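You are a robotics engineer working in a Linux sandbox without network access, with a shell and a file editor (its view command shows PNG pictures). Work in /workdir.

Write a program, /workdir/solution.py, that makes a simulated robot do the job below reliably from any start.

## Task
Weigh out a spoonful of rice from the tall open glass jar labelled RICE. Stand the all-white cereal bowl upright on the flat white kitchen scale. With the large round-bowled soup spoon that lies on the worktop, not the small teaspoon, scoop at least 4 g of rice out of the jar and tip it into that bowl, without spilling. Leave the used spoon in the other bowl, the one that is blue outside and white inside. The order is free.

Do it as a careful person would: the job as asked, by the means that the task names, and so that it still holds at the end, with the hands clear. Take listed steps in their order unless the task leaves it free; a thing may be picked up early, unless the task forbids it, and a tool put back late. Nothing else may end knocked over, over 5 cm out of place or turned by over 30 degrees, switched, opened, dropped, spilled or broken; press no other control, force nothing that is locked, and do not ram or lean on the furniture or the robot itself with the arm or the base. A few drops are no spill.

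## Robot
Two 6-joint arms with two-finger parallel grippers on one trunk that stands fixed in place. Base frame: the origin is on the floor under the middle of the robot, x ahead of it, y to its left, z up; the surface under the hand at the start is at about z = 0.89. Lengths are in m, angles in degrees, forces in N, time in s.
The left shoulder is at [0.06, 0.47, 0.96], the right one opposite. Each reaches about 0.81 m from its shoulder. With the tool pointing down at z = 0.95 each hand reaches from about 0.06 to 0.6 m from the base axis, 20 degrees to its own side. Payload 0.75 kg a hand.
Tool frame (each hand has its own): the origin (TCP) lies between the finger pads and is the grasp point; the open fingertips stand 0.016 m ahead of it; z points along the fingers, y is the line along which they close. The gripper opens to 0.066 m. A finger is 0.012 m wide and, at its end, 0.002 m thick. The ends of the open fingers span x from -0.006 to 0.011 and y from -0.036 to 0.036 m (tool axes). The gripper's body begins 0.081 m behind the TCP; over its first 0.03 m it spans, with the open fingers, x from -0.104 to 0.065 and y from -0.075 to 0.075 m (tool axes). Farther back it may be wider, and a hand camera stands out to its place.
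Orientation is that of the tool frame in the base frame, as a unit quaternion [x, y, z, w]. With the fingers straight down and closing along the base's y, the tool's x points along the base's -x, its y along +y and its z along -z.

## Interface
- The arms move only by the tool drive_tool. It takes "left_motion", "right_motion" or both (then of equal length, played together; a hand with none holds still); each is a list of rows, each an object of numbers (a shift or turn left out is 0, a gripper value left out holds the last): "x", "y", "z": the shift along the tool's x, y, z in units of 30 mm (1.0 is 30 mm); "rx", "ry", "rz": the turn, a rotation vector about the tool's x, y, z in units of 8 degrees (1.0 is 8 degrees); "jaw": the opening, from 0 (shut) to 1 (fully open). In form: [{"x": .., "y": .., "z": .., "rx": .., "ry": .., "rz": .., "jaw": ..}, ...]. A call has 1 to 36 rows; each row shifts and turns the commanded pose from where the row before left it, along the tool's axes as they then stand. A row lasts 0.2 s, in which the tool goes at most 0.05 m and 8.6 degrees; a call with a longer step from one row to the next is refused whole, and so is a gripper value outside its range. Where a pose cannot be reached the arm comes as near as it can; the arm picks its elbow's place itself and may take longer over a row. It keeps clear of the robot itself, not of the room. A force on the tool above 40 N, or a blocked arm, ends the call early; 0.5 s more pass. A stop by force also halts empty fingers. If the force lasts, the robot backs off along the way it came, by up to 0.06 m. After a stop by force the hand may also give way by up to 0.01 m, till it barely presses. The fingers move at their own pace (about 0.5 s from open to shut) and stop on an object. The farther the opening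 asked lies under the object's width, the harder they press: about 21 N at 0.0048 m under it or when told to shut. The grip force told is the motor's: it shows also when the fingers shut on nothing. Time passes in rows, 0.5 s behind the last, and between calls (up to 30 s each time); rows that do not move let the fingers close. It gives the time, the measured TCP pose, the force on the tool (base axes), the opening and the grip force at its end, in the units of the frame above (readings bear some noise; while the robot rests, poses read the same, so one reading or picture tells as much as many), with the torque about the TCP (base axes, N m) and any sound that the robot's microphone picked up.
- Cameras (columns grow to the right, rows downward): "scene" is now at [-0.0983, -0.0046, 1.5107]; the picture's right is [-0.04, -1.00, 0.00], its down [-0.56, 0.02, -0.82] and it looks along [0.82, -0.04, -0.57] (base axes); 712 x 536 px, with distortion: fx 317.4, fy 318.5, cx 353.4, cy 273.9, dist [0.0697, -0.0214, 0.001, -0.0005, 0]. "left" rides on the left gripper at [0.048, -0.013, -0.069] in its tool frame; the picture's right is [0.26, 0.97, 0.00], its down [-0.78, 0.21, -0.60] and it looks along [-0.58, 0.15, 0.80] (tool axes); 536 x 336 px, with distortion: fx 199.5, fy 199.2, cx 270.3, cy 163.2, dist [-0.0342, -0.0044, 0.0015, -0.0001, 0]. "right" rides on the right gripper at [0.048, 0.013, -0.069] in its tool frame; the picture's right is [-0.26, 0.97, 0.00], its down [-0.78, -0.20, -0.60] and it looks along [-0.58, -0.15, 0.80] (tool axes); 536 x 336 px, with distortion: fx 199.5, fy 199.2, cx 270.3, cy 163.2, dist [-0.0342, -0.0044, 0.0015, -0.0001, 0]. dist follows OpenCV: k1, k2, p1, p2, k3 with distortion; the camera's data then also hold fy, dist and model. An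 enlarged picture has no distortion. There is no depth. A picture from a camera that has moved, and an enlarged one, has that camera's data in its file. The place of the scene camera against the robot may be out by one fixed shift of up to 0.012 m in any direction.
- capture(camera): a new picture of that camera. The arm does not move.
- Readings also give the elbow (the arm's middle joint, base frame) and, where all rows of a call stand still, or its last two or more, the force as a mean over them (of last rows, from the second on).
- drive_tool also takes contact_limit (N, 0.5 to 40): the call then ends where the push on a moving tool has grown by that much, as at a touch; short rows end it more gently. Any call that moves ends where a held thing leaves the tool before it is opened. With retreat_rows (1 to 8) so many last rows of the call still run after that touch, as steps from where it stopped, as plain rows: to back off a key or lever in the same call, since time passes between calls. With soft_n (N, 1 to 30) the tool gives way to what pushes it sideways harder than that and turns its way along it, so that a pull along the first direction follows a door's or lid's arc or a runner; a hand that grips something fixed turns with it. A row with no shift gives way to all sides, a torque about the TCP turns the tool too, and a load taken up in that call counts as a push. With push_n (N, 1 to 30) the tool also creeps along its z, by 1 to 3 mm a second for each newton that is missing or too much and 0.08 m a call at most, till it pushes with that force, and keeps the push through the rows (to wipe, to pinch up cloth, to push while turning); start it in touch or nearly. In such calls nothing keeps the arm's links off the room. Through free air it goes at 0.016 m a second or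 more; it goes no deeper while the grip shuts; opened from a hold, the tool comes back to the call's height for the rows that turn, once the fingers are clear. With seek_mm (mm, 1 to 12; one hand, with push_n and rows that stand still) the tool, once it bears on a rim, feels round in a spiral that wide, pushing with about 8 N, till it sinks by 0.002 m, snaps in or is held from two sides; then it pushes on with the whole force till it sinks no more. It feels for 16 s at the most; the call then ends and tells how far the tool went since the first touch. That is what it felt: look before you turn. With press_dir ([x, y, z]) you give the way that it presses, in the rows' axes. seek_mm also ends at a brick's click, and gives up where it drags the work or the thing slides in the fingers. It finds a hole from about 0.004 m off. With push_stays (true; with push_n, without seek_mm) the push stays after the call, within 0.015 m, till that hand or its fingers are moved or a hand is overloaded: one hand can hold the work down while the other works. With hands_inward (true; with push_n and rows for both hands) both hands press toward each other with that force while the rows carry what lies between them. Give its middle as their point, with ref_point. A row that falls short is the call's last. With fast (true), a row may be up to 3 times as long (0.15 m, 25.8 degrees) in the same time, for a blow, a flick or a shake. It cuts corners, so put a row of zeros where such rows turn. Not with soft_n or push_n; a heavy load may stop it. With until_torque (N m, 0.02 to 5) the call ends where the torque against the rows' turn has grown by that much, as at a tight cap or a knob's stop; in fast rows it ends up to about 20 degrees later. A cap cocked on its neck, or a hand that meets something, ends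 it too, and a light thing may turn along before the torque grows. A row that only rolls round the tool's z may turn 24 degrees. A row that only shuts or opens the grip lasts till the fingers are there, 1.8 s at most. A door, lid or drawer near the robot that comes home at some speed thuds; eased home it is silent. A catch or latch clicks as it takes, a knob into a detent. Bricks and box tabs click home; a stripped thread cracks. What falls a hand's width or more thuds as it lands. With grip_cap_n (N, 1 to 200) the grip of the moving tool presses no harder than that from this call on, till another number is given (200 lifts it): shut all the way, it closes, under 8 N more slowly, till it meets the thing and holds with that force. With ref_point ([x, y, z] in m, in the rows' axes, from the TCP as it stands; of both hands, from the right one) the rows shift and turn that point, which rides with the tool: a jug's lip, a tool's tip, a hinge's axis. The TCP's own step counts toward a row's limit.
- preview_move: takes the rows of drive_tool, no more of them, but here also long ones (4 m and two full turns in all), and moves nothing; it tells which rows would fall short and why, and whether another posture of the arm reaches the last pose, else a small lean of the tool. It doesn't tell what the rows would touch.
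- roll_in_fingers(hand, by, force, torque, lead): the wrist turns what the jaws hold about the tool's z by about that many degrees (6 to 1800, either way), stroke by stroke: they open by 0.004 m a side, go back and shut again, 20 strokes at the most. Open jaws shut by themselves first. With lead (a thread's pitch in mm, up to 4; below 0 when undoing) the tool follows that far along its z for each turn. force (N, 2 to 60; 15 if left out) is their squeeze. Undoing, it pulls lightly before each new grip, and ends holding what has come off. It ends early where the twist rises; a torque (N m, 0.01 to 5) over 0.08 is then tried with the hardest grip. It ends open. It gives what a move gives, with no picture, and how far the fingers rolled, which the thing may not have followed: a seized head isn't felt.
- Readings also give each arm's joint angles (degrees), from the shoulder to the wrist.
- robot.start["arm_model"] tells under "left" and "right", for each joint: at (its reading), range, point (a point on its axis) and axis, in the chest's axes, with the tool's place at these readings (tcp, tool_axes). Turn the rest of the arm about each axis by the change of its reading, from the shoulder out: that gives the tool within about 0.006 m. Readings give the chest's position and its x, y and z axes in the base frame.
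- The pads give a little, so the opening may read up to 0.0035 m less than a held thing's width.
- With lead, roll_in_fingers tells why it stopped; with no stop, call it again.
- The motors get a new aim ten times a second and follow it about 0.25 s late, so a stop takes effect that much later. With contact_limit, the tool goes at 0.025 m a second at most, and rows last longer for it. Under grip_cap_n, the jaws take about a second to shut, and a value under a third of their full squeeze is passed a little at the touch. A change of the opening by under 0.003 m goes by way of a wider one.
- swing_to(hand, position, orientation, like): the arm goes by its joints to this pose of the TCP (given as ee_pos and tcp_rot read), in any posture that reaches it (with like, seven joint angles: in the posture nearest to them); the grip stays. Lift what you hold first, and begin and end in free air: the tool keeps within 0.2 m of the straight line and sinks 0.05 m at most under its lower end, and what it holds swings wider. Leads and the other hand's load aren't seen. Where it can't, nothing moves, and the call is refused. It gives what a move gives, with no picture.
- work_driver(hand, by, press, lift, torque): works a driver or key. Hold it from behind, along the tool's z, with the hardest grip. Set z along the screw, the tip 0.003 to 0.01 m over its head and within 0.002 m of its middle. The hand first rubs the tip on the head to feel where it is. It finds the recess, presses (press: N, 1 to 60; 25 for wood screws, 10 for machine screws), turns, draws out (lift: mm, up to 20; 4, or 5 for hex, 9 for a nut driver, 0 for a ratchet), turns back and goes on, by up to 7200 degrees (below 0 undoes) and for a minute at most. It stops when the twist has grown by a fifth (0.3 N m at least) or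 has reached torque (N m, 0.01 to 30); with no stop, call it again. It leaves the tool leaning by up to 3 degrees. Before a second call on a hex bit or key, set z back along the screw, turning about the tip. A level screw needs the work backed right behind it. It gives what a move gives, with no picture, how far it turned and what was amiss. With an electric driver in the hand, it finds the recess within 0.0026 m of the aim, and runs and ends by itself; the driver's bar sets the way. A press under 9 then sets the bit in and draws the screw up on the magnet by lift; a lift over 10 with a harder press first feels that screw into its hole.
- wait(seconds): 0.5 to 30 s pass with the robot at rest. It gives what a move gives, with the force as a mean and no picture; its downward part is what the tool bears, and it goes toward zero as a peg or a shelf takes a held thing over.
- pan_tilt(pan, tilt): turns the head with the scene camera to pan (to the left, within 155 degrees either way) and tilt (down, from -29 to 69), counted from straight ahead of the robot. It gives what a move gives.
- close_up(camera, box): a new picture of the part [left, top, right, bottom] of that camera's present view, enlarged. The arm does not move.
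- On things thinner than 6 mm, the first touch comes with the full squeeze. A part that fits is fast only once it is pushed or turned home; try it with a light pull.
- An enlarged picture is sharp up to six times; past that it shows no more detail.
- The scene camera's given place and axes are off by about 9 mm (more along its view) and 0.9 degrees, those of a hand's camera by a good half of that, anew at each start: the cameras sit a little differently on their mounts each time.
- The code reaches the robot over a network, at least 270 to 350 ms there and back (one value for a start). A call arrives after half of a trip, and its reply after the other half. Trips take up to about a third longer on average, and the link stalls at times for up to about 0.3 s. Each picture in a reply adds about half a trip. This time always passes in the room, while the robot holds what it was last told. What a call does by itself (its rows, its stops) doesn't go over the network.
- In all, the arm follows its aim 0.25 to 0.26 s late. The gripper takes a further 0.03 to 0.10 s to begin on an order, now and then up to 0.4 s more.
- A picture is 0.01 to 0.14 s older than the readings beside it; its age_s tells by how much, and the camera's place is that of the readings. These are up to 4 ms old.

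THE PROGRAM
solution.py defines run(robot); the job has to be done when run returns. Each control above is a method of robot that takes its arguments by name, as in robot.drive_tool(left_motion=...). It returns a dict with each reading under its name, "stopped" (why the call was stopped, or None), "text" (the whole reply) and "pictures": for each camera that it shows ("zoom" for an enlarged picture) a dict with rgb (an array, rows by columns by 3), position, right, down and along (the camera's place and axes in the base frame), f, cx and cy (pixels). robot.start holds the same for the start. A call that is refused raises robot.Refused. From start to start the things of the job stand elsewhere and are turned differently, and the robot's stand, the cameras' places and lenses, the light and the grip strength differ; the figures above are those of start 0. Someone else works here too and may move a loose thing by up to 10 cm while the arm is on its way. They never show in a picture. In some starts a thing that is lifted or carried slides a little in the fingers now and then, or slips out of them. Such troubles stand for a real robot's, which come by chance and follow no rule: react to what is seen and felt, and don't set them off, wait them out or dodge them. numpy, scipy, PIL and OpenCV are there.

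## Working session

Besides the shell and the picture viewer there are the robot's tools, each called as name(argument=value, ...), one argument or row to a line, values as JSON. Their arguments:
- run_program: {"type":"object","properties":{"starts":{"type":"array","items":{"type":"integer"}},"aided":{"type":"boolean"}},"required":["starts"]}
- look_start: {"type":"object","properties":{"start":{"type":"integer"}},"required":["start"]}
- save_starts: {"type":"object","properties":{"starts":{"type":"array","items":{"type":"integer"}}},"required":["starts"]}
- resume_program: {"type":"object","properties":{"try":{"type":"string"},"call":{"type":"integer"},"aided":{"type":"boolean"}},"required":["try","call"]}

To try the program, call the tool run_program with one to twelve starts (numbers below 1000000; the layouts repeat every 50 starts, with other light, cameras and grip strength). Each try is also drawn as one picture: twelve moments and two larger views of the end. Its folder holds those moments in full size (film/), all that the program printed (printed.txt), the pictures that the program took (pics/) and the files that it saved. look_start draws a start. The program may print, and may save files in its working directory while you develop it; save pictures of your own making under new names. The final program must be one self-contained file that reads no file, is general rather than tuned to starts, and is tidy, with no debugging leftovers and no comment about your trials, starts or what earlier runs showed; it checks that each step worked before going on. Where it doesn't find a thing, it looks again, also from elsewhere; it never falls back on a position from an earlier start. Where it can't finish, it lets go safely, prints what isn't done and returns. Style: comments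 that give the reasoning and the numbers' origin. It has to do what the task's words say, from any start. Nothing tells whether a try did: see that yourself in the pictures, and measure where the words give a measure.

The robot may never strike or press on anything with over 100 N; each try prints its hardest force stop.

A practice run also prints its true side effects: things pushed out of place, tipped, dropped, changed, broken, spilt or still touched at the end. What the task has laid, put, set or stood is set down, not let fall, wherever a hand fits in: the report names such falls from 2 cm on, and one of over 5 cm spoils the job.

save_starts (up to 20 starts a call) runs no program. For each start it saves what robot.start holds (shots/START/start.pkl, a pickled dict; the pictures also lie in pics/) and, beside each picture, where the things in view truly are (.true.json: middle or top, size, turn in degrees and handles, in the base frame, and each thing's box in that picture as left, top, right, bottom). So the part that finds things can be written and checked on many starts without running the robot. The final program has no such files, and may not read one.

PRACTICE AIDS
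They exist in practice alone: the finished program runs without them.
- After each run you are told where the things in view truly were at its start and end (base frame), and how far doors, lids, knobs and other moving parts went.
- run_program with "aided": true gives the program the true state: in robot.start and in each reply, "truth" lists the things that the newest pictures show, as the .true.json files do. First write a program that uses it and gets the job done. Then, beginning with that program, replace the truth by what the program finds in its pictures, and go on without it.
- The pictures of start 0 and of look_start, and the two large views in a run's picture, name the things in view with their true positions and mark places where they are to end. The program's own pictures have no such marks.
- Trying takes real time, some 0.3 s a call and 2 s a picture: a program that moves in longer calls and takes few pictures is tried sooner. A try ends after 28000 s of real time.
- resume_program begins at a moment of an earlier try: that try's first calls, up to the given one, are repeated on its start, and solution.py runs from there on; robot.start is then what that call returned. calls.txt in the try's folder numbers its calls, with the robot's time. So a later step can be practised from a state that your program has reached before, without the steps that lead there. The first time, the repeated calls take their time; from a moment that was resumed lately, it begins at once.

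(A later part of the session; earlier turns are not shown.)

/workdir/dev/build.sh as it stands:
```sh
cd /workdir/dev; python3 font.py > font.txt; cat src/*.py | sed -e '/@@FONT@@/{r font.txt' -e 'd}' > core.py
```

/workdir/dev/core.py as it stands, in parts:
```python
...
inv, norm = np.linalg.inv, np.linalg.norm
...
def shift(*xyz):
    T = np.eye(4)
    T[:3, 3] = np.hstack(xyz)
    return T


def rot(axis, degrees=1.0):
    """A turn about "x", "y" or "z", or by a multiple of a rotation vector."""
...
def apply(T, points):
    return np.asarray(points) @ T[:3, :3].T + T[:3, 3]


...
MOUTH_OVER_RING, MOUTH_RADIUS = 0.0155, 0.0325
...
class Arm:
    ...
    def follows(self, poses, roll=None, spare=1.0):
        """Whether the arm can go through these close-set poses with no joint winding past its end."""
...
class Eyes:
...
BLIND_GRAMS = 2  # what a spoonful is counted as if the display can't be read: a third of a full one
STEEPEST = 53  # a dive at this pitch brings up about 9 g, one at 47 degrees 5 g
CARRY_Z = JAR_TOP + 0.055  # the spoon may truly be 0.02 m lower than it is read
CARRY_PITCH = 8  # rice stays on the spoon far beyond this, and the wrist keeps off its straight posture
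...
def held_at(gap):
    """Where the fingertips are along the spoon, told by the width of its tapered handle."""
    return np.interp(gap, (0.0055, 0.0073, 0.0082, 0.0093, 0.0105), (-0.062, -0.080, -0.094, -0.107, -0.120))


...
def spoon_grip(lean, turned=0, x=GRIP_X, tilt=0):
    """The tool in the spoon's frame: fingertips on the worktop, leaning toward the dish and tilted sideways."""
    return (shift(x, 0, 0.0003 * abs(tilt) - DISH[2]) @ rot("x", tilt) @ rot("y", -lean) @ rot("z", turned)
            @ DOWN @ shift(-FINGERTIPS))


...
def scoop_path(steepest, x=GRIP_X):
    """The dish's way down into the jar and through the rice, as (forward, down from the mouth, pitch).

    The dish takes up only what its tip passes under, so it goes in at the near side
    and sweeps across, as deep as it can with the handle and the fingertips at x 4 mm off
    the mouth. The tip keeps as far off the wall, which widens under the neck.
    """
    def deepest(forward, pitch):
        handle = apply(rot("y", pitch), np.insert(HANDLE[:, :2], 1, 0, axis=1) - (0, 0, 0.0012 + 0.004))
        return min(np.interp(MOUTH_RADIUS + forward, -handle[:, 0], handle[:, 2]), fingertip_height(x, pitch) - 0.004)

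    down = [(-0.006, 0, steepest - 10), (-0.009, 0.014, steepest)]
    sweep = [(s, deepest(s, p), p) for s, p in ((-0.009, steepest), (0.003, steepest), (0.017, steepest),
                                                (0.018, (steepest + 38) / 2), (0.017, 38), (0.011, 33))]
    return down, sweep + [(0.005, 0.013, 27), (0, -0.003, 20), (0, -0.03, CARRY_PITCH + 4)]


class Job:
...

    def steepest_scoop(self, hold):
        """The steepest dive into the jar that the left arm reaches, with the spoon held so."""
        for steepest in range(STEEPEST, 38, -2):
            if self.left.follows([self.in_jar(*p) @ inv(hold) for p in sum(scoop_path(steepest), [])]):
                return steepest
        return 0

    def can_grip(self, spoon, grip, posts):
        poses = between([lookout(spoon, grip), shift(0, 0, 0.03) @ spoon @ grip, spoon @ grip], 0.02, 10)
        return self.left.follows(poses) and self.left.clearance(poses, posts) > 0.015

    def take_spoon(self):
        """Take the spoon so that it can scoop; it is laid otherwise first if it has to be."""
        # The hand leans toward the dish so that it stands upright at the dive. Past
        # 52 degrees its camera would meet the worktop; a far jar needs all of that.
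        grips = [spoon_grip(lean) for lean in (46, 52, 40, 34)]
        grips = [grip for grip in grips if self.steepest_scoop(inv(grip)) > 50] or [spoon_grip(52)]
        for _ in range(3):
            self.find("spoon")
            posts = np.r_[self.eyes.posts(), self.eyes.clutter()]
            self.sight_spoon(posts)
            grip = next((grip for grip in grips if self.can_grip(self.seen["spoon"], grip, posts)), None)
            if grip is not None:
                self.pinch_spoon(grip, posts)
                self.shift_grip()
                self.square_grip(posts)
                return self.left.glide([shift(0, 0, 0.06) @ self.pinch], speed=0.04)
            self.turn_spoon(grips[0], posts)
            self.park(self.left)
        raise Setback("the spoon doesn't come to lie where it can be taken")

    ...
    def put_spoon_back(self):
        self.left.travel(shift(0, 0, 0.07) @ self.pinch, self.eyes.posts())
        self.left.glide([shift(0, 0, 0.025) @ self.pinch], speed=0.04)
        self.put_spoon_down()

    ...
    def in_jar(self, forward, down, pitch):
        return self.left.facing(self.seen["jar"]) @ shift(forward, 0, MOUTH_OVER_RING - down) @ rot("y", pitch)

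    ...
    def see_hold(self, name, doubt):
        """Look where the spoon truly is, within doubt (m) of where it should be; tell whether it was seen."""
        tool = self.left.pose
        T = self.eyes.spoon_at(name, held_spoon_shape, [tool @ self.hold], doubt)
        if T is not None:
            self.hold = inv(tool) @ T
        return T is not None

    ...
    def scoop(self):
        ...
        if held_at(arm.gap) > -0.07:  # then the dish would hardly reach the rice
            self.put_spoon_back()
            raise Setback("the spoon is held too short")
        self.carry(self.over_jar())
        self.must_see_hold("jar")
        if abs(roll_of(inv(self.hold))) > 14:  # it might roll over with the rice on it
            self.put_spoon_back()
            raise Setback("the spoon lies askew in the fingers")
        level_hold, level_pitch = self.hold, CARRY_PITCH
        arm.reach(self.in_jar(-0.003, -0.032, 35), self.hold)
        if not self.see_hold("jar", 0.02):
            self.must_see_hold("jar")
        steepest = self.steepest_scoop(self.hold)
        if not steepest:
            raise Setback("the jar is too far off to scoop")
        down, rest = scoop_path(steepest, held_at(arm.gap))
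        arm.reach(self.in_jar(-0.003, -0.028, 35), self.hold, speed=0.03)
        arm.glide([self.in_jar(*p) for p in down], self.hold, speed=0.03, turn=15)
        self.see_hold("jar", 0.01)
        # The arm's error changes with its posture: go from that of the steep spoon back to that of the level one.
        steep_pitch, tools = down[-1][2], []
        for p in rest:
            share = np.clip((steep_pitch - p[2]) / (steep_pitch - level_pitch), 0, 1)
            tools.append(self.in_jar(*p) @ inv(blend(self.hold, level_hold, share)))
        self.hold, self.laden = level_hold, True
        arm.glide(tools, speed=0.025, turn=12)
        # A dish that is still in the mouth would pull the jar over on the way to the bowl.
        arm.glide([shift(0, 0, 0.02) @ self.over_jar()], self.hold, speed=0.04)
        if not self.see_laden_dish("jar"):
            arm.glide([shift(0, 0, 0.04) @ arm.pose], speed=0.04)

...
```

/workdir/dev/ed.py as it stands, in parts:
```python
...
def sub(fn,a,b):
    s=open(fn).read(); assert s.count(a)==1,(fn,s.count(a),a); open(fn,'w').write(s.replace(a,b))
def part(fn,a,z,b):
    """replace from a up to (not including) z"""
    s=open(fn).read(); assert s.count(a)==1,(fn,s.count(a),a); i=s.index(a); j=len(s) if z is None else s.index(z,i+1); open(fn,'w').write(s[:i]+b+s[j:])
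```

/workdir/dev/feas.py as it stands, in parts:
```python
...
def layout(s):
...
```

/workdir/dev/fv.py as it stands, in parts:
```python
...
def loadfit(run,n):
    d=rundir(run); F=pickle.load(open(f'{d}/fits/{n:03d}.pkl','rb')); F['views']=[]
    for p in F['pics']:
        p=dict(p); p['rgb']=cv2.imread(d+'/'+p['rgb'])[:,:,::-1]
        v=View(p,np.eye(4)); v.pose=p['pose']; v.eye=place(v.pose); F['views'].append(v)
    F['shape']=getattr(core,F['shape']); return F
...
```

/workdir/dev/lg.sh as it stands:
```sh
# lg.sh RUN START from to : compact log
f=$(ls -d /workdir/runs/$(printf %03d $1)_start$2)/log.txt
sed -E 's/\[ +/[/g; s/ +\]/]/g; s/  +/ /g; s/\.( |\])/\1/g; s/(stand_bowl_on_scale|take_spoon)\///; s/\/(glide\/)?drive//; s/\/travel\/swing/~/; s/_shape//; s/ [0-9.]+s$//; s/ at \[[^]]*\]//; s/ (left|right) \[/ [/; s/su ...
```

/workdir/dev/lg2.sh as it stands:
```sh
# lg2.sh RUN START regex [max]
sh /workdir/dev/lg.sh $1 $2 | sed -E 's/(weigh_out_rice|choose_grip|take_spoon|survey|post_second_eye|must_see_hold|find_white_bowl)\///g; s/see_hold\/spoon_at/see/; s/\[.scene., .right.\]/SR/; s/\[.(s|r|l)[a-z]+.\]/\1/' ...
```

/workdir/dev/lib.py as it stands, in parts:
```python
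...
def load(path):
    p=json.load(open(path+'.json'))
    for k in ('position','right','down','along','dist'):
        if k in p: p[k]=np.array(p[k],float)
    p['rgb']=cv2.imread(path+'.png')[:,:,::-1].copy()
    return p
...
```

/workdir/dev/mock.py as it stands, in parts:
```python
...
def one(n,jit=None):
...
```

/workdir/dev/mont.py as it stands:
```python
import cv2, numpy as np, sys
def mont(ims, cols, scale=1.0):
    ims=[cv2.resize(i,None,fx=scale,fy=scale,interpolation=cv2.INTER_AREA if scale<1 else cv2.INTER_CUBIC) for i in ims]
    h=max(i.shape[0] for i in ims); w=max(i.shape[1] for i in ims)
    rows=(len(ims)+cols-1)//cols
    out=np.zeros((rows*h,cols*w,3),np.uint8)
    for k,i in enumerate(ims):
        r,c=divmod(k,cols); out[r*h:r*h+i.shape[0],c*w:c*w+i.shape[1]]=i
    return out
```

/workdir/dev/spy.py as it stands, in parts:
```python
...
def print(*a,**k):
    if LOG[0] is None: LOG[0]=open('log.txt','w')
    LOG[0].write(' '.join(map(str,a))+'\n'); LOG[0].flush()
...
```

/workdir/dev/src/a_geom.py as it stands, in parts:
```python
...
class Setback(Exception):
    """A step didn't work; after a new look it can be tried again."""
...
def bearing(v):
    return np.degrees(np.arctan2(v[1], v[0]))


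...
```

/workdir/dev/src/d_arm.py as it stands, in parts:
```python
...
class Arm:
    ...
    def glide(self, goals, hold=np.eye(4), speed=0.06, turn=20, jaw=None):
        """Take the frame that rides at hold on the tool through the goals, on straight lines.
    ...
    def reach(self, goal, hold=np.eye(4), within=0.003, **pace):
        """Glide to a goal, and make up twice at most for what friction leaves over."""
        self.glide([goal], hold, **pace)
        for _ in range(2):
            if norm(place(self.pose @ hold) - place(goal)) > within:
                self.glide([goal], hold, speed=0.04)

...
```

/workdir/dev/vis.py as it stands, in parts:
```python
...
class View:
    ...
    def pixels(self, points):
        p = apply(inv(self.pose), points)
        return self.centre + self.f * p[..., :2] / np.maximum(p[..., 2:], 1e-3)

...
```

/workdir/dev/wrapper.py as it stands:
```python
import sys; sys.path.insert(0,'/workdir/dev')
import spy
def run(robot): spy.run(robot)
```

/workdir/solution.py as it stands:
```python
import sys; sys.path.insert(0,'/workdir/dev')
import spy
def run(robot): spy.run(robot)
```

```bash
cd /workdir/dev; cat mock.py; cat x1.py; cat ed.py
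```

```text
"""kinematic mock: checks planning logic for all layouts"""
import os,sys,pickle,json,time,traceback
import core
from core import *
from feas import layout
np.set_printoptions(precision=4,suppress=True,linewidth=200)
class Robot:
    class Refused(Exception): pass
    def __init__(s,n,jit=None):
        s.start=pickle.load(open(f'/workdir/shots/{n}/start.pkl','rb')); L=layout(n)
        s.T={'white bowl':shift(L['W'][:2],.951),'blue bowl':shift(L['B'][:2],.951),'jar':shift(L['jar'][:2],1.0325),'scale':shift(L['pan']),'spoon':shift(L['sp'][:2],.9035)@rot('z',L['yaw'])@shift(.064,0,0)}
        if jit is not None: jit(s.T)
        s.mug=(L['pan'][0]+.232,L['pan'][1]+.64)
        s.arm={h:Arm(s,h) for h in('left','right')}; s.held={}; s.gap=dict(left=.066,right=.066); s.t=0; s.calls=0; s.pinches=0; s.minc=1; s.maxroll=0
    def reply(s):
        r={'stopped':None}; s.calls+=1
        for h,a in s.arm.items():
            r[h+'_ee_pos']=place(a.pose);r[h+'_tcp_rot']=Rotation.from_matrix(a.pose[:3,:3]).as_quat();r[h+'_finger_gap']=s.gap[h];r[h+'_finger_force']=25;r[h+'_joint angles']=np.insert(a.joints*a.signs,2,0)
        return r
    def setp(s,h,T,q):
        a=s.arm[h]; a.pose=T;a.joints=q
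        if h in s.held: s.T[s.held[h][0]]=T@s.held[h][1]
        s.minc=min(s.minc,a.clearance([T],[(*s.T['jar'][:2,3],.045,1.048),(*s.mug,.04,.985)]) if apart(T@shift(0,0,0),s.T['jar'])>.125 else 1)
    def swing_to(s,hand,position,orientation,like):
        a=s.arm[hand]; q=np.delete(like,2)*a.signs
        for p in np.linspace(a.joints,q,10): s.setp(hand,a.tool_at(p),p)
        s.t+=2.5; return s.reply()
    def pan_tilt(s,**k): return s.reply()
    def drive_tool(s,push_n=None,press_dir=None,**k):
        (key,rows),=k.items(); h=key[:-7]; a=s.arm[h]; assert 1<=len(rows)<=36
        for r in rows:
            d=np.array([r[c] for c in 'xyz'])*.03; w=np.array([r[c] for c in('rx','ry','rz')])*8
            assert norm(d)<=.05 and norm(w)<=8.6,(d,w)
            T=a.pose@shift(d)@rot(w); q=a.solve(T,a.joints[3],0); q=a.solve(T,None,0) if q is None else q; assert q is not None
            s.maxroll=max(s.maxroll,abs(q[3]-a.joints[3])); s.minp=min(getattr(s,'minp',99),abs(q[4])); s.setp(h,T,q)
            if 'jaw' in r:
                n='spoon' if h=='left' else 'white bowl'
                if r['jaw']==0: s.gap[h]=.0076; s.pinches+=(h not in s.held); s.held.setdefault(h,(n,inv(T)@s.T[n]))
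                else: s.gap[h]=.066*r['jaw']; s.held.pop(h,None)
        if push_n:
            dz=apply(a.pose,(.008,0,.016))[2]-.89 if h=='left' else s.T['white bowl'][2,3]-.969
            T=shift(0,0,-min(dz,.02))@a.pose; s.setp(h,T,a.solve(T,a.joints[3],0))
        s.t+=.2*len(rows)+1; return s.reply()
class MEyes(Eyes):
    def look(s,c):
        class V: eye=np.array([-.1,0,1.5])
        s.wide[c]=V; return V
    def search(s,name,camera):
        T=s.robot.T[name]; eye=np.array([-.1,0,1.5]); ray=place(T)-eye; z=TABLE+KINDS[name].height
        s.seen[name]=shift(eye+ray*(z-eye[2])/ray[2])@rot('z',bearing(T[:2,0])); return True
    def clutter(s): return np.array([(*s.robot.mug,.05,.99)])
    def calibrate(s): s.calibrated=True
    def spoon_at(s,name,guess,spread,*a): return s.robot.T['spoon']
    def roll_between_fingers(s,g): return float(os.environ.get('ROLL',0))
    def sees_spoon_near(s,g): return True
    def read_scale(s,*a): s.n=getattr(s,'n',-1)+1; return 254+6*s.n
core.Eyes=MEyes
Job.steer=lambda s,arm,shape,thing,*a,**k: thing
core.fit=lambda v,sh,g,*a,**k:[(.9,g)]
def one(n,jit=None):
    r=Robot(n,jit); j=Job(r); t=time.time(); info=[]
    bp=j.best_path; j.best_path=lambda *a,**k:(info.append(bp(*a,**k)),info[-1])[1]
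    sp=core.scoop_path; sc=j.scoop; j.scoop=lambda:(sc(),info.append(j.steepest_scoop(j.hold)))
    pp=j.pinch_spoon; j.pinch_spoon=lambda g,p,**k:(info.append(('lean',round(np.degrees(np.arcsin(g[0,2]))),int(g[1,1]))),pp(g,p,**k))
    sq=j.square_grip
    def square(p):
        sq(p); info.append('tilt %.0f'%roll_of(j.left.pose)); r.T['spoon']=j.left.pose@j.hold; r.held['left']=('spoon',j.hold)
    j.square_grip=square
    try: j.carry_on(); res='ok' if j.carry_on() else 'again'
    except Setback as e: res='FAIL '+str(e)+' '+str([f.name for f in traceback.extract_tb(e.__traceback__)][2:])
    print(n,res,'pinches',r.pinches-1,info,'t',int(r.t),'calls',r.calls,'minc',round(r.minc,3),'roll/row',int(r.maxroll),'minp',int(r.minp),'cpu',round(time.time()-t),flush=True)
if __name__=='__main__':
    for n in (map(int,sys.argv[1:]) if sys.argv[1:] else range(50)): one(n)
import spy,core
from core import *
from spy import print
from tp import spoon_angles
def body(robot):
    job=Job(robot); arm=job.left; arm.heading=np.array([0,1,1,0,0,0.])
    def st(tag):
        s=[t for t in robot.truth if t['name']=='soup spoon']
        spy.both(tag,'gap %.1f'%(arm.gap*1e3),'troll %.0f'%roll_of(arm.pose),np.round(place(arm.pose)*1e3),'Fz',robot.last['left_ft_force'][2], s and (np.round(np.array(s[0]['centre'])*1e3), s[0]['yaw'],float(spoon_angles(s[0])[1])))
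    grip=min((spoon_grip(l,t) for l in (-20,0,20,34,40,46,52) for t in (0,180)),key=lambda g:-(arm.pose@inv(g))[2,2]+(0.01 if g[1,1]<0 else 0))
    def askew():
        nominal=arm.pose@inv(grip); wide=job.eyes.look('left'); zoom=job.eyes.close_up('left',around(held_spoon_shape,nominal,0.015))
        for v,sh in((wide,spoon_shape),(zoom,held_spoon_shape)):
            res=core.fit([v],sh,nominal,(0.015,0.015,0.015,28,8,10),tries=30000)
            spy.both('askew',[(round(s,2),round(roll_of(inv(nominal)@T))) for s,T in res[:4]])
        return roll_of(inv(nominal)@res[0][1])
    st('start'); arm.drive([shift(0,0,0.004)@arm.aim]); st('eased')
    for k in range(2):
        arm.release(0.6); st('released')
        a=askew()
        arm.set_jaw(0.25); st('narrow')
        tips=shift(GRIP_X,0,-DISH[2])
        arm.glide([arm.pose@inv(grip)@tips@rot('x',a)@inv(tips)@grip],turn=12); st('turned')
        arm.press_down(4,0.04); st('pressed')
        arm.drive([shift(0,0,0.007)@arm.aim]); arm.grip(SPOON_POINTS); st('gripped')
A,B,C,D,E,J=('/workdir/dev/src/'+n for n in('a_geom.py','b_things.py','c_vision.py','d_arm.py','e_eyes.py','f_job.py'))
def sub(fn,a,b):
    s=open(fn).read(); assert s.count(a)==1,(fn,s.count(a),a); open(fn,'w').write(s.replace(a,b))
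def part(fn,a,z,b):
    """replace from a up to (not including) z"""
    s=open(fn).read(); assert s.count(a)==1,(fn,s.count(a),a); i=s.index(a); j=len(s) if z is None else s.index(z,i+1); open(fn,'w').write(s[:i]+b+s[j:])
```

```bash
cd /workdir/dev; cat > far.py <<'E'
import pickle
from core import *
from feas import layout
class R: start=pickle.load(open('/workdir/shots/0/start.pkl','rb'))
j=Job(R)
out=[]
for n in range(50):
    L=layout(n); d=norm(L['jar'][:2]-j.left.shoulder[:2]); out.append((d,n,L['jar'][:2]))
for d,n,p in sorted(out,reverse=True)[:12]:
    j.seen['jar']=shift(p,1.0325); s=''
    for lean in (46,52,56):
        for spare in (1,.4,0):
            st=next((k for k in range(56,30,-1) if j.left.follows([j.in_jar(*q)@spoon_grip(lean) for q in sum(scoop_path(k),[])],spare=spare)),0)
            s+=f' {st}'
        s+=' |'
    print(n,'%.3f'%d,np.round(p,3),s)
for st in (53,49,45,43): print(st,[tuple(np.round(np.array(q)*(1000,1000,1),0)) for q in scoop_path(st)[1][:6]])
j.seen['jar']=shift(layout(0)['jar'][:2],1.0325)
for q in sum(scoop_path(53),[]):
    T=j.in_jar(*q)@spoon_grip(52); w=apply(T,(0,0,-.2))-j.left.shoulder; print(np.round(np.array(q)*(1000,1000,1)),round(norm(w),4),np.round(w,3))
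E
python3 far.py; sh lg2.sh 41 250 'scoop|grams|>>' 70
```

```text
0 0.574 [0.408 0.014]  40 42 43 | 45 47 48 | 49 50 51 |
15 0.535 [0.419 0.074]  49 51 51 | 53 55 56 | 56 56 56 |
1 0.503 [0.442 0.142]  53 55 56 | 56 56 56 | 56 56 56 |
23 0.502 [0.484 0.201]  53 55 56 | 56 56 56 | 56 56 56 |
38 0.502 [0.4   0.101]  53 55 56 | 56 56 56 | 56 56 56 |
9 0.489 [0.428 0.148]  54 56 56 | 56 56 56 | 56 56 56 |
37 0.484 [0.362 0.092]  55 56 56 | 56 56 56 | 56 56 56 |
14 0.483 [0.36  0.092]  55 56 56 | 56 56 56 | 56 56 56 |
35 0.480 [0.392 0.124]  55 56 56 | 56 56 56 | 56 56 56 |
30 0.480 [0.392 0.124]  55 56 56 | 56 56 56 | 56 56 56 |
33 0.476 [0.342 0.086]  55 56 56 | 56 56 56 | 56 56 56 |
32 0.476 [0.355 0.096]  55 56 56 | 56 56 56 | 56 56 56 |
53 [(np.float64(-9.0), np.float64(27.0), np.float64(53.0)), (np.float64(3.0), np.float64(42.0), np.float64(53.0)), (np.float64(17.0), np.float64(55.0), np.float64(53.0)), (np.float64(18.0), np.float64(44.0), np.float64(46.0)), (np.float64(17.0), np.float64(34.0), np.float64(38.0)), (np.float64(11.0), np.float64(25.0), np.float64(33.0))]
49 [(np.float64(-9.0), np.float64(22.0), np.float64(49.0)), (np.float64(3.0), np.float64(37.0), np.float64(49.0)), (np.float64(17.0), np.float64(48.0), np.float64(49.0)), (np.float64(18.0), np.float64(41.0), np.float64(44.0)), (np.float64(17.0), np.float64(34.0), np.float64(38.0)), (np.float64(11.0), np.float64(25.0), np.float64(33.0))]
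45 [(np.float64(-9.0), np.float64(19.0), np.float64(45.0)), (np.float64(3.0), np.float64(32.0), np.float64(45.0)), (np.float64(17.0), np.float64(43.0), np.float64(45.0)), (np.float64(18.0), np.float64(39.0), np.float64(42.0)), (np.float64(17.0), np.float64(34.0), np.float64(38.0)), (np.float64(11.0), np.float64(25.0), np.float64(33.0))]
43 [(np.float64(-9.0), np.float64(17.0), np.float64(43.0)), (np.float64(3.0), np.float64(30.0), np.float64(43.0)), (np.float64(17.0), np.float64(40.0), np.float64(43.0)), (np.float64(18.0), np.float64(37.0), np.float64(40.0)), (np.float64(17.0), np.float64(34.0), np.float64(38.0)), (np.float64(11.0), np.float64(25.0), np.float64(33.0))]
[-6.  0. 43.] 0.5867 [ 0.285 -0.374  0.351]
[-9. 14. 53.] 0.622 [ 0.312 -0.409  0.35 ]
[-9. 27. 53.] 0.615 [ 0.312 -0.409  0.337]
[ 3. 42. 53.] 0.6168 [ 0.319 -0.419  0.321]
[17. 55. 53.] 0.6225 [ 0.328 -0.43   0.309]
[18. 44. 46.] 0.5937 [ 0.307 -0.402  0.311]
[17. 34. 38.] 0.5622 [ 0.286 -0.374  0.307]
[11. 25. 33.] 0.5378 [ 0.269 -0.352  0.305]
[ 5. 13. 27.] 0.5106 [ 0.25  -0.328  0.301]
[ 0. -3. 20.] 0.4821 [ 0.231 -0.303  0.295]
[  0. -30.  12.] 0.4603 [ 0.215 -0.282  0.293]
>> grams 254
 [105] t=198 scoop/carry~ [339 106 1179] q[52 -10 93 -0 46 0] F[-0.1 -0.6 -9.4] gap 7.8 
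 [106] t=200 scoop/carry~ [355 85 1111] q[52 -2 93 0 46 -0] F[-5.6 9.7 -5.5] gap 7.8 
F32 scoop/see ring SR 0.91 moved [0.1 0 0] err [3.3 -4.3 0] rot [0 0]
F33 scoop/see held_spoon SR 0.83 moved [7.7 2.9 -4.5] err [3.8 -5.2 1.6] rot [-1.5 -2 -1.4]
 [109] t=204 scoop/reach [357 62 1140] q[56 24 42 -5 98 -1] F[-13 20 -17] gap 7.8 
F34 scoop/see ring SR 0.89 moved [-0 0.3 0] err [3.2 -3.9 0] rot [0 0]
F35 scoop/see held_spoon SR 0.84 moved [-5.8 -3.2 2.4] err [3.2 -4.6 -1.6] rot [-11 1.3 0]
 [112] t=208 scoop/reach [363 65 1128] q[54 22 48 -3 94 0] F[14 -22 15] gap 7.8 
 [113] t=209 scoop/reach [359 68 1132] q[55 20 50 -5 93 1] F[16 -21 14] gap 7.8 
 [114] t=212 scoop [360 69 1107] q[54 25 46 -3 99 0] F[-13 20 -14] gap 7.8 
F36 scoop/see ring SR 0.77 moved [0.2 -0.1 0] err [3.4 -4 0] rot [0 0]
F37 scoop/see held_spoon SR 0.74 moved [0.5 -0.3 1.8] err [3.6 -4.3 0.9] rot [-0.3 -0.8 0.6]
 [117] t=220 scoop [348 76 1101] q[56 1 89 -8 52 5] F[10 -13 6.5] gap 7.7 
 [118] t=222 scoop [344 76 1142] q[56 -1 86 -7 53 4] F[0.8 -1.5 -8] gap 7.7 
F38 scoop/see_laden_dish/spoon_at ring SR 0.87 moved [-0.2 0.2 0] err [3.2 -3.8 0] rot [0 0]
F39 scoop/see_laden_dish/spoon_at laden_spoon SR 0.79 moved [-0.9 -0.4 4.8] err [2.7 -5.5 1.6] rot [0.4 -2.5 -1.3]
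F40 scoop/see_laden_dish/spoon_at laden_spoon SR 0.55 moved [14 -7.4 26] err [10 -4.2 -7.6] rot [-1.4 10 12]
>> grams 255
 [130] t=255 scoop/carry~ [347 82 1109] q[56 -2 92 -8 49 5] F[-7.6 11 -7.4] gap 7.7 
F45 scoop/see ring SR 0.91 moved [0.2 0 0] err [3.4 -3.8 0] rot [0 0]
F46 scoop/see held_spoon SR 0.85 moved [0.2 0.1 -1.5] err [3.2 -4.5 0.4] rot [-4.2 -1.5 -1.2]
 [133] t=260 scoop/reach [360 63 1140] q[55 28 35 -4 104 -1] F[-14 20 -16] gap 7.7 
F47 scoop/see ring SR 0.90 moved [-0.2 0.1 0] err [3.2 -3.7 0] rot [0 0]
F48 scoop/see held_spoon SR 0.86 moved [-4.5 -4 4] err [3.4 -4.8 -0.5] rot [-5.4 -0.8 -0.5]
 [136] t=264 scoop/reach [364 66 1127] q[55 25 42 -5 99 1] F[16 -23 14] gap 7.7 
 [137] t=265 scoop/reach [357 65 1130] q[55 25 42 -4 100 2] F[14 -18 11] gap 7.7 
 [138] t=266 scoop/reach [363 69 1131] q[55 25 42 -4 100 1] F[-0.2 0 -5.5] gap 7.7 
 [139] t=269 scoop [357 68 1108] q[55 26 44 -4 101 1] F[-14 21 -15] gap 7.7 
F49 scoop/see ring SR 0.74 moved [0 -0.5 0] err [3.3 -4.2 0] rot [0 0]
F50 scoop/see held_spoon SR 0.71 moved [0.2 -0.8 -0.2] err [4.4 -7 1.8] rot [-2.9 -1.5 0.9]
 [142] t=277 scoop [350 76 1101] q[56 2 86 -7 56 4] F[9.3 -14 6.3] gap 7.8 
 [143] t=280 scoop [349 78 1143] q[55 0 83 -5 57 2] F[-1.1 -0.7 -9.1] gap 7.8 
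F51 scoop/see_laden_dish/spoon_at ring SR 0.85 moved [0.1 0.7 0] err [3.4 -3.5 0] rot [0 0]
F52 scoop/see_laden_dish/spoon_at laden_spoon SR 0.88 moved [-0.3 -0.4 4.7] err [3.8 -5.7 0.6] rot [-3.9 -1.8 -1.7]
F53 scoop/see_laden_dish/spoon_at laden_spoon SR 0.57 moved [3.6 -0.1 33] err [0.7 2.7 0.6] rot [-4.2 9.4 11]
>> grams 255
 [155] t=313 scoop/carry~ [345 82 1113] q[56 -0 89 -6 53 4] F[-8.1 11 -7.3] gap 7.8 
F58 scoop/see ring SR 0.90 moved [-0 -0 0] err [3.4 -3.6 0] rot [0 0]
F59 scoop/see held_spoon SR 0.85 moved [-1.5 -1.3 1.7] err [3.7 -4.3 1.1] rot [1.7 -1.4 -0]
 [158] t=317 scoop/reach [361 66 1140] q[55 28 34 -4 106 -2] F[-14 20 -17] gap 7.7 
F60 scoop/see ring SR 0.89 moved [-0 -0 0] err [3.3 -3.6 0] rot [0 0]
F61 scoop/see held_spoon SR 0.83 moved [-4.6 -2 2.8] err [3.8 -5.6 0.9] rot [-1.6 -1.3 0]
 [161] t=321 scoop/reach [362 64 1125] q[55 28 38 -5 102 0] F[17 -24 16] gap 7.7 
 [162] t=322 scoop/reach [358 66 1131] q[55 26 41 -4 101 1] F[17 -24 15] gap 7.7 
 [163] t=325 scoop [359 71 1105] q[55 27 43 -4 102 1] F[-15 20 -15] gap 7.8 
F62 scoop/see ring SR 0.75 moved [0.1 -0.2 0] err [3.4 -3.7 0] rot [0 0]
F63 scoop/see held_spoon SR 0.76 moved [0.7 -0.7 2.4] err [2.6 -1.9 -2.8] rot [-16 3.3 -0.1]
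 [166] t=333 scoop [350 77 1100] q[56 3 85 -6 58 2] F[11 -14 7.5] gap 7.8 
 [167] t=335 scoop [346 77 1140] q[56 1 82 -6 59 2] F[0.9 0.6 -10] gap 7.8 
F64 scoop/see_laden_dish/spoon_at ring SR 0.86 moved [-0.1 -0.1 0] err [3.3 -3.8 0] rot [0 0]
F65 scoop/see_laden_dish/spoon_at laden_spoon SR 0.90 moved [-0.6 0.2 6.6] err [3.6 -5.8 1.2] rot [-2.5 -1.3 -0.8]
F66 scoop/see_laden_dish/spoon_at laden_spoon SR 0.51 moved [21 -5.6 22] err [18 -3.5 -12] rot [-1.3 11 11]
>> grams 255
 [179] t=368 scoop/carry~ [346 82 1110] q[56 0 88 -7 55 3] F[-7.6 12 -7.7] gap 7.8 
F71 scoop/see ring SR 0.90 moved [-0.2 0.3 0] err [3.2 -3.6 0] rot [0 0]
F72 scoop/see held_spoon SR 0.85 moved [-1.4 -2.1 2.9] err [3 -5 0.4] rot [3.8 -1.6 -0.8]
>> Setback: a move is out of the left arm's reach
 [225] t=450 scoop/carry~ [346 83 1114] q[56 3 83 -6 62 2] F[-8.1 13 -8.7] gap 7.8 
F93 scoop/see ring SR 0.90 moved [-0.2 -0.4 0] err [0.8 -3.6 0] rot [0 0]
F94 scoop/see held_spoon SR 0.84 moved [-4.8 1.9 -5.5] err [1.9 -5 0.2] rot [-4.2 -1.6 -0.1]
 [228] t=454 scoop/reach [361 65 1138] q[55 30 31 -4 107 -3] F[-14 20 -17] gap 7.8 
F95 scoop/see ring SR 0.90 moved [0 -0.1 0] err [0.8 -3.7 0] rot [0 0]
F96 scoop/see held_spoon SR 0.86 moved [-2.8 -2.6 1.9] err [0.7 -5.5 1] rot [-3.7 -1.4 0.1]
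 [231] t=458 scoop/reach [362 65 1126] q[55 29 36 -4 105 -0] F[16 -25 16] gap 7.8 
 [232] t=459 scoop/reach [361 68 1132] q[55 28 37 -5 104 -0] F[17 -23 16] gap 7.8 
 [233] t=462 scoop [355 69 1104] q[55 26 45 -4 100 0] F[-13 19 -14] gap 7.8 
F97 scoop/see ring SR 0.75 moved [0.1 0.3 0] err [0.9 -3.4 0] rot [0 0]
F98 scoop/see held_spoon SR 0.77 moved [0.6 -1.2 2.2] err [1.2 -5 0.2] rot [-5.4 -0.8 0.4]
 [236] t=470 scoop [352 78 1099] q[56 4 84 -7 59 2] F[11 -15 7.1] gap 7.8 
```

```bash
cd /workdir/dev; python3 fv.py 041_start250 "[37,63]" 2 700; cat fv.py
```

```text
"""python3 fv.py RUN fitnos [cols] [width]: draws logged fits"""
import sys,glob,pickle,core
from core import *
from mont import mont
def rundir(run):
    r,_,s=str(run).partition("_"); return glob.glob(f"/workdir/runs/{int(r):03d}_*{s}")[0]
def loadfit(run,n):
    d=rundir(run); F=pickle.load(open(f'{d}/fits/{n:03d}.pkl','rb')); F['views']=[]
    for p in F['pics']:
        p=dict(p); p['rgb']=cv2.imread(d+'/'+p['rgb'])[:,:,::-1]
        v=View(p,np.eye(4)); v.pose=p['pose']; v.eye=place(v.pose); F['views'].append(v)
    F['shape']=getattr(core,F['shape']); return F
def draw(view,shape,Ts,W=480,crop=True,colours=((255,255,0),(255,0,0),(0,255,0),(0,255,255)),text=''):
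    uv=[view.pixels(apply(T,shape(apply(inv(T),view.eye))[:,:3])) for T in Ts]
    h,w=view.rgb.shape[:2]; lo,size=np.zeros(2),np.array([w,w*.75])
    if crop:
        a=np.clip(uv[0],0,(w,h)); s=max(np.ptp(a[:,0]),np.ptp(a[:,1])/.75,60)*1.35; size=np.array([s,s*.75]); lo=(a.min(0)+a.max(0))/2-size/2
    k=W/size[0]; im=cv2.warpAffine(view.rgb,np.array([[k,0,-lo[0]*k],[0,k,-lo[1]*k]]),(W,int(W*.75)),flags=cv2.INTER_CUBIC)
    for pts,c in zip(uv,colours):
        for u,v in (pts-lo)*k:
            if abs(u)<1e4 and abs(v)<1e4: cv2.circle(im,(int(u*16),int(v*16)),16,c,-1,cv2.LINE_AA,4)
    cv2.putText(im,text,(4,14),0,.5,(0,255,255),1); return im
def show(ims,cols=4,name='a'): cv2.imwrite(f'/workdir/out/{name}.png',np.ascontiguousarray(mont(ims,cols)[:,:,::-1]))
if __name__=='__main__':
    ims=[]
    for n in eval(sys.argv[2]):
        F=loadfit(sys.argv[1],n)
        for v in F['views']: ims.append(draw(v,F['shape'],[F['res'][0][1]],int(sys.argv[4]) if len(sys.argv)>4 else 400,crop=len(sys.argv)<6,text=f"F{n} {F['res'][0][0]:.2f}"))
    show(ims,int(sys.argv[3]) if len(sys.argv)>3 else 4)
```

View /workdir/out/a.png

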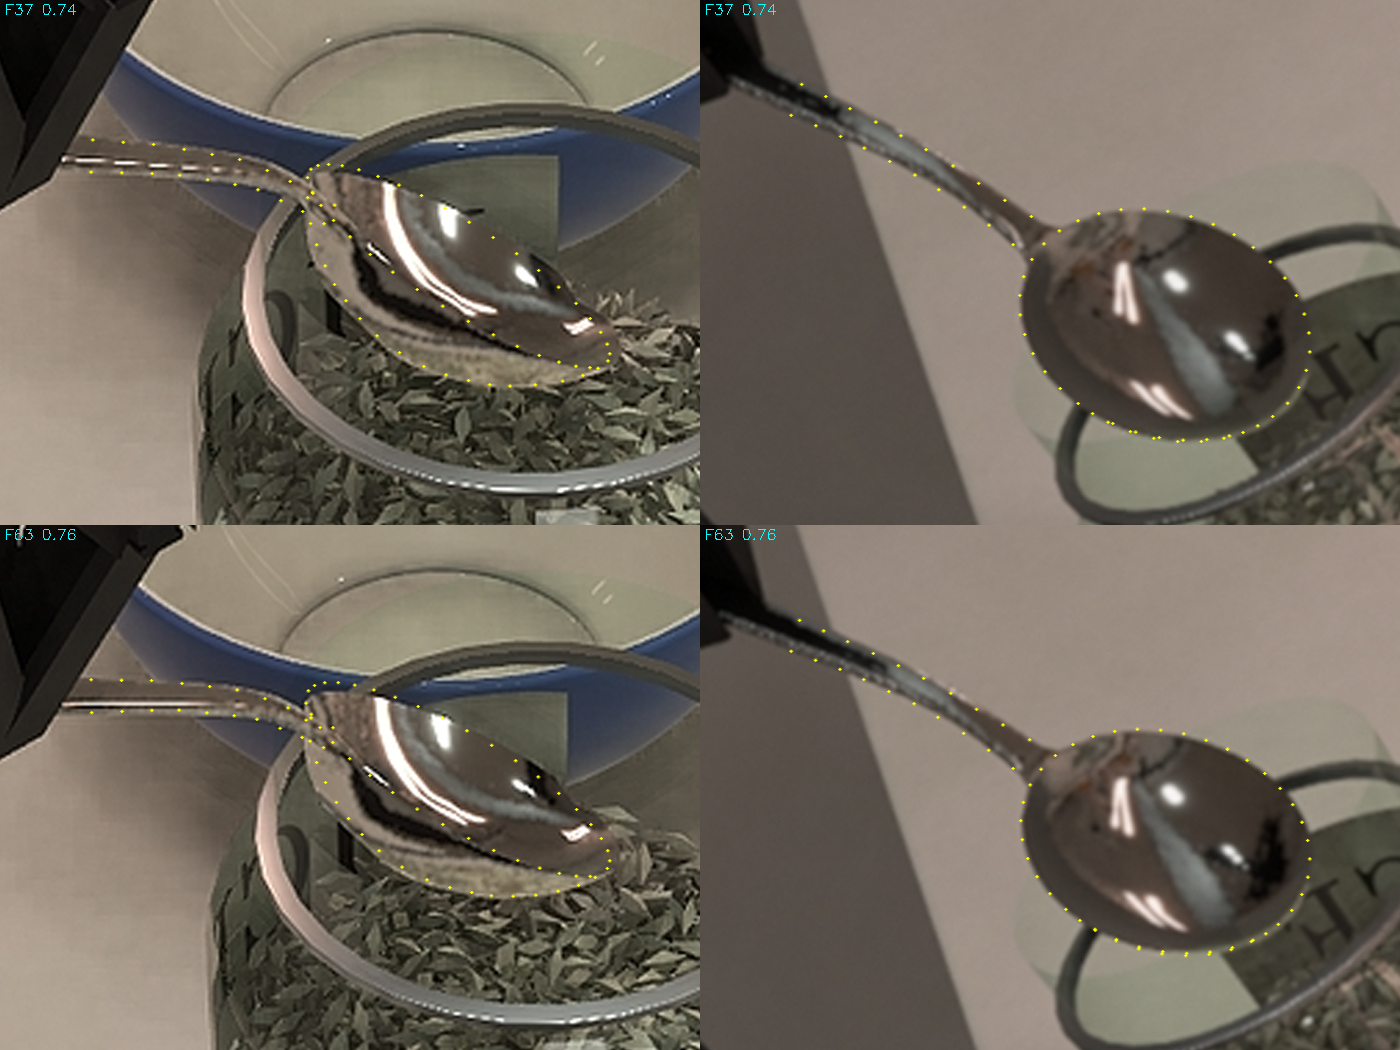

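```bash
cd /workdir/dev; cat > jp.py <<'E'
from fv import *
F=loadfit('041_start250',32); ims=[]
T=F['res'][0][1]
for v in F['views']:
    im=cv2.resize(v.rgb,None,fx=1.4,fy=1.4,interpolation=cv2.INTER_CUBIC); im=np.uint8(np.clip(im*1.5,0,255))
    Fc=T@rot('z',bearing(apply(inv(T),v.eye)))
    for d in (0,10,20,30,40,50,60):
        for r in (.0325,.042):
            for s in (1,-1):
                u=v.pixels(apply(Fc,[(0,s*r,MOUTH_OVER_RING-d/1000)]))[0]*1.4; cv2.circle(im,tuple(int(a) for a in u),2,(255,0,0),-1)
    ims.append(cv2.resize(im,(750,int(750*im.shape[0]/im.shape[1]))))
h=max(i.shape[0] for i in ims); cv2.imwrite('/workdir/out/a.png',np.hstack([np.pad(i,((0,h-i.shape[0]),(0,0),(0,0))) for i in ims])[:,:,::-1])
E
python3 jp.py
```

```text
(no output)
```

View /workdir/out/a.png

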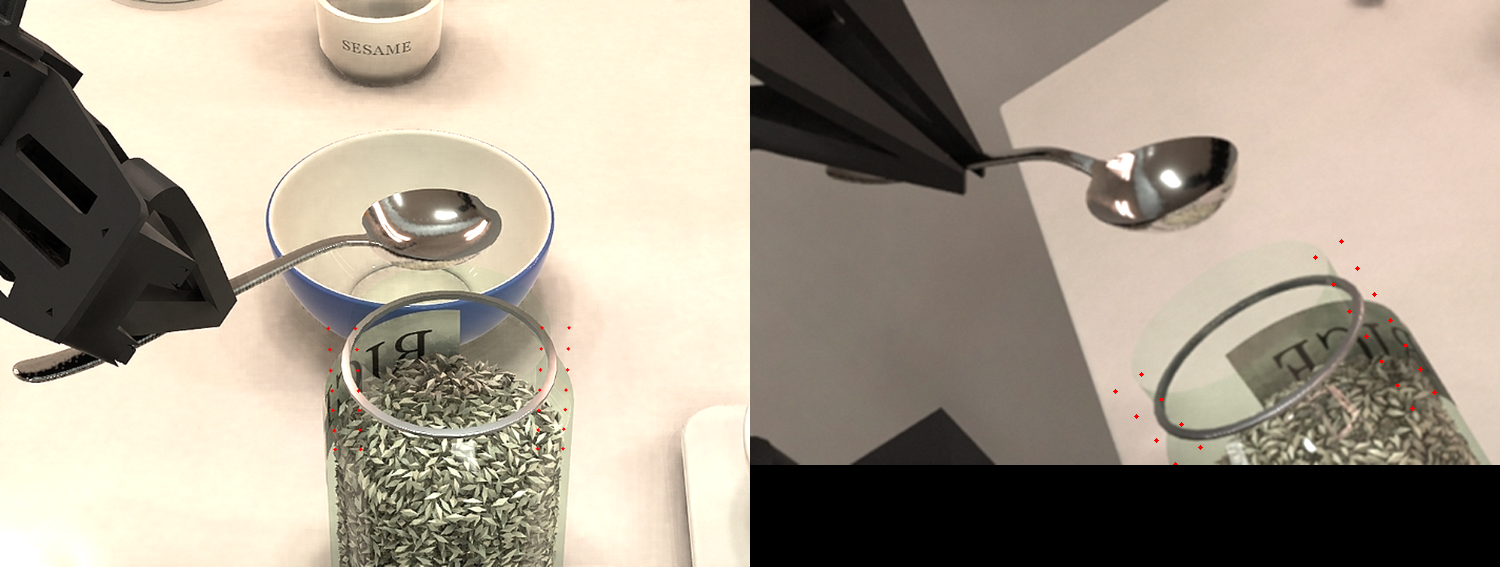

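```bash
cd /workdir/dev; cp -r src src_v41; cat > e1.py <<'E'
from ed import *
sub(J,'''    down = [(-0.006, 0, steepest - 10), (-0.009, 0.014, steepest)]
    sweep = [(s, deepest(s, p), p) for s, p in ((-0.009, steepest), (0.003, steepest), (0.017, steepest),
                                                (0.018, (steepest + 38) / 2), (0.017, 38), (0.011, 33))]
''','''    down = [(-0.006, 0, steepest - 10), (-0.009, 0.014, steepest)]
    more = np.interp(steepest, (47, STEEPEST), (0.004, 0))  # only a shallow dive needs all the room there is
    sweep = [(s, deepest(s, p), p) for s, p in ((-0.009, steepest), (0.003, steepest), (0.017 + more, steepest),
                                                (0.018 + more / 2, (steepest + 38) / 2), (0.017, 38), (0.011, 33))]
''')
part(J,'    def steepest_scoop(','    def can_grip','''    def steepest_scoop(self, hold, spare=0.3):
        """The steepest dive into the jar that the left arm reaches, with the spoon held so."""
        for steepest in range(STEEPEST, 37, -1):
            if self.left.follows([self.in_jar(*p) @ inv(hold) for p in sum(scoop_path(steepest), [])], spare=spare):
                break
        return steepest

''')
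sub(J,"self.steepest_scoop(inv(grip)) > 50]","self.steepest_scoop(inv(grip), spare=1) > 50]")
part(J,'''        steepest = self.steepest_scoop(self.hold)
''','''            share = np.clip''','''        steepest = self.steepest_scoop(self.hold)
        if steepest < SHALLOWEST:  # a new grip undoes what the spoon has turned in the fingers
            self.put_spoon_back()
            raise Setback("the jar is too far off to scoop")
        arm.reach(self.in_jar(-0.003, -0.028, 35), self.hold, speed=0.03)
        arm.glide([self.in_jar(*p) for p in scoop_path(steepest)[0]], self.hold, speed=0.03, turn=15)
        self.see_hold("jar", 0.01)
        # The arm's error changes with its posture: go from that of the steep spoon back to that of the level one.
        steepest, tools = self.steepest_scoop(self.hold), []
        for p in scoop_path(steepest, held_at(arm.gap))[1]:
''')
sub(J,"share = np.clip((steep_pitch - p[2]) / (steep_pitch - level_pitch), 0, 1)","share = (steepest - p[2]) / (steepest - CARRY_PITCH)")
sub(J,"level_hold, level_pitch = self.hold, CARRY_PITCH","level_hold = self.hold")
sub(J,"STEEPEST = 53  # a dive at this pitch brings up about 9 g, one at 47 degrees 5 g","STEEPEST, SHALLOWEST = 53, 42  # a dive at the first pitch brings up about 9 g; at the second it just meets the rice")
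E
python3 e1.py; sh build.sh; python3 mock.py 0 15 1 2 3 | cut -c1-200; cd ..; cp dev/wrapper.py solution.py
```

```text
0 ok pinches 3 [('lean', 0, 1), ('lean', 52, 1), 'tilt 0', 47, (0, 0.03, 1, 20), (21, -10)] t 189 calls 84 minc 0.037 roll/row 3 minp 30 cpu 0
15 ok pinches 2 [('lean', 52, 1), 'tilt -0', 53, (0, 0.01, 1, 30), (31, 0)] t 151 calls 66 minc 0.049 roll/row 4 minp 46 cpu 0
1 ok pinches 2 [('lean', 46, 1), 'tilt -0', 53, (0, 0.01, 1, 30), (26, 0)] t 150 calls 66 minc 0.052 roll/row 3 minp 47 cpu 0
2 ok pinches 2 [('lean', 46, 1), 'tilt 0', 53, (0, 0.01, 1, 40), (36, 0)] t 153 calls 67 minc 0.048 roll/row 4 minp 45 cpu 0
3 ok pinches 2 [('lean', 46, 1), 'tilt -0', 53, (0, 0.01, 1, 30), (36, 0)] t 152 calls 65 minc 0.055 roll/row 3 minp 51 cpu 0
```

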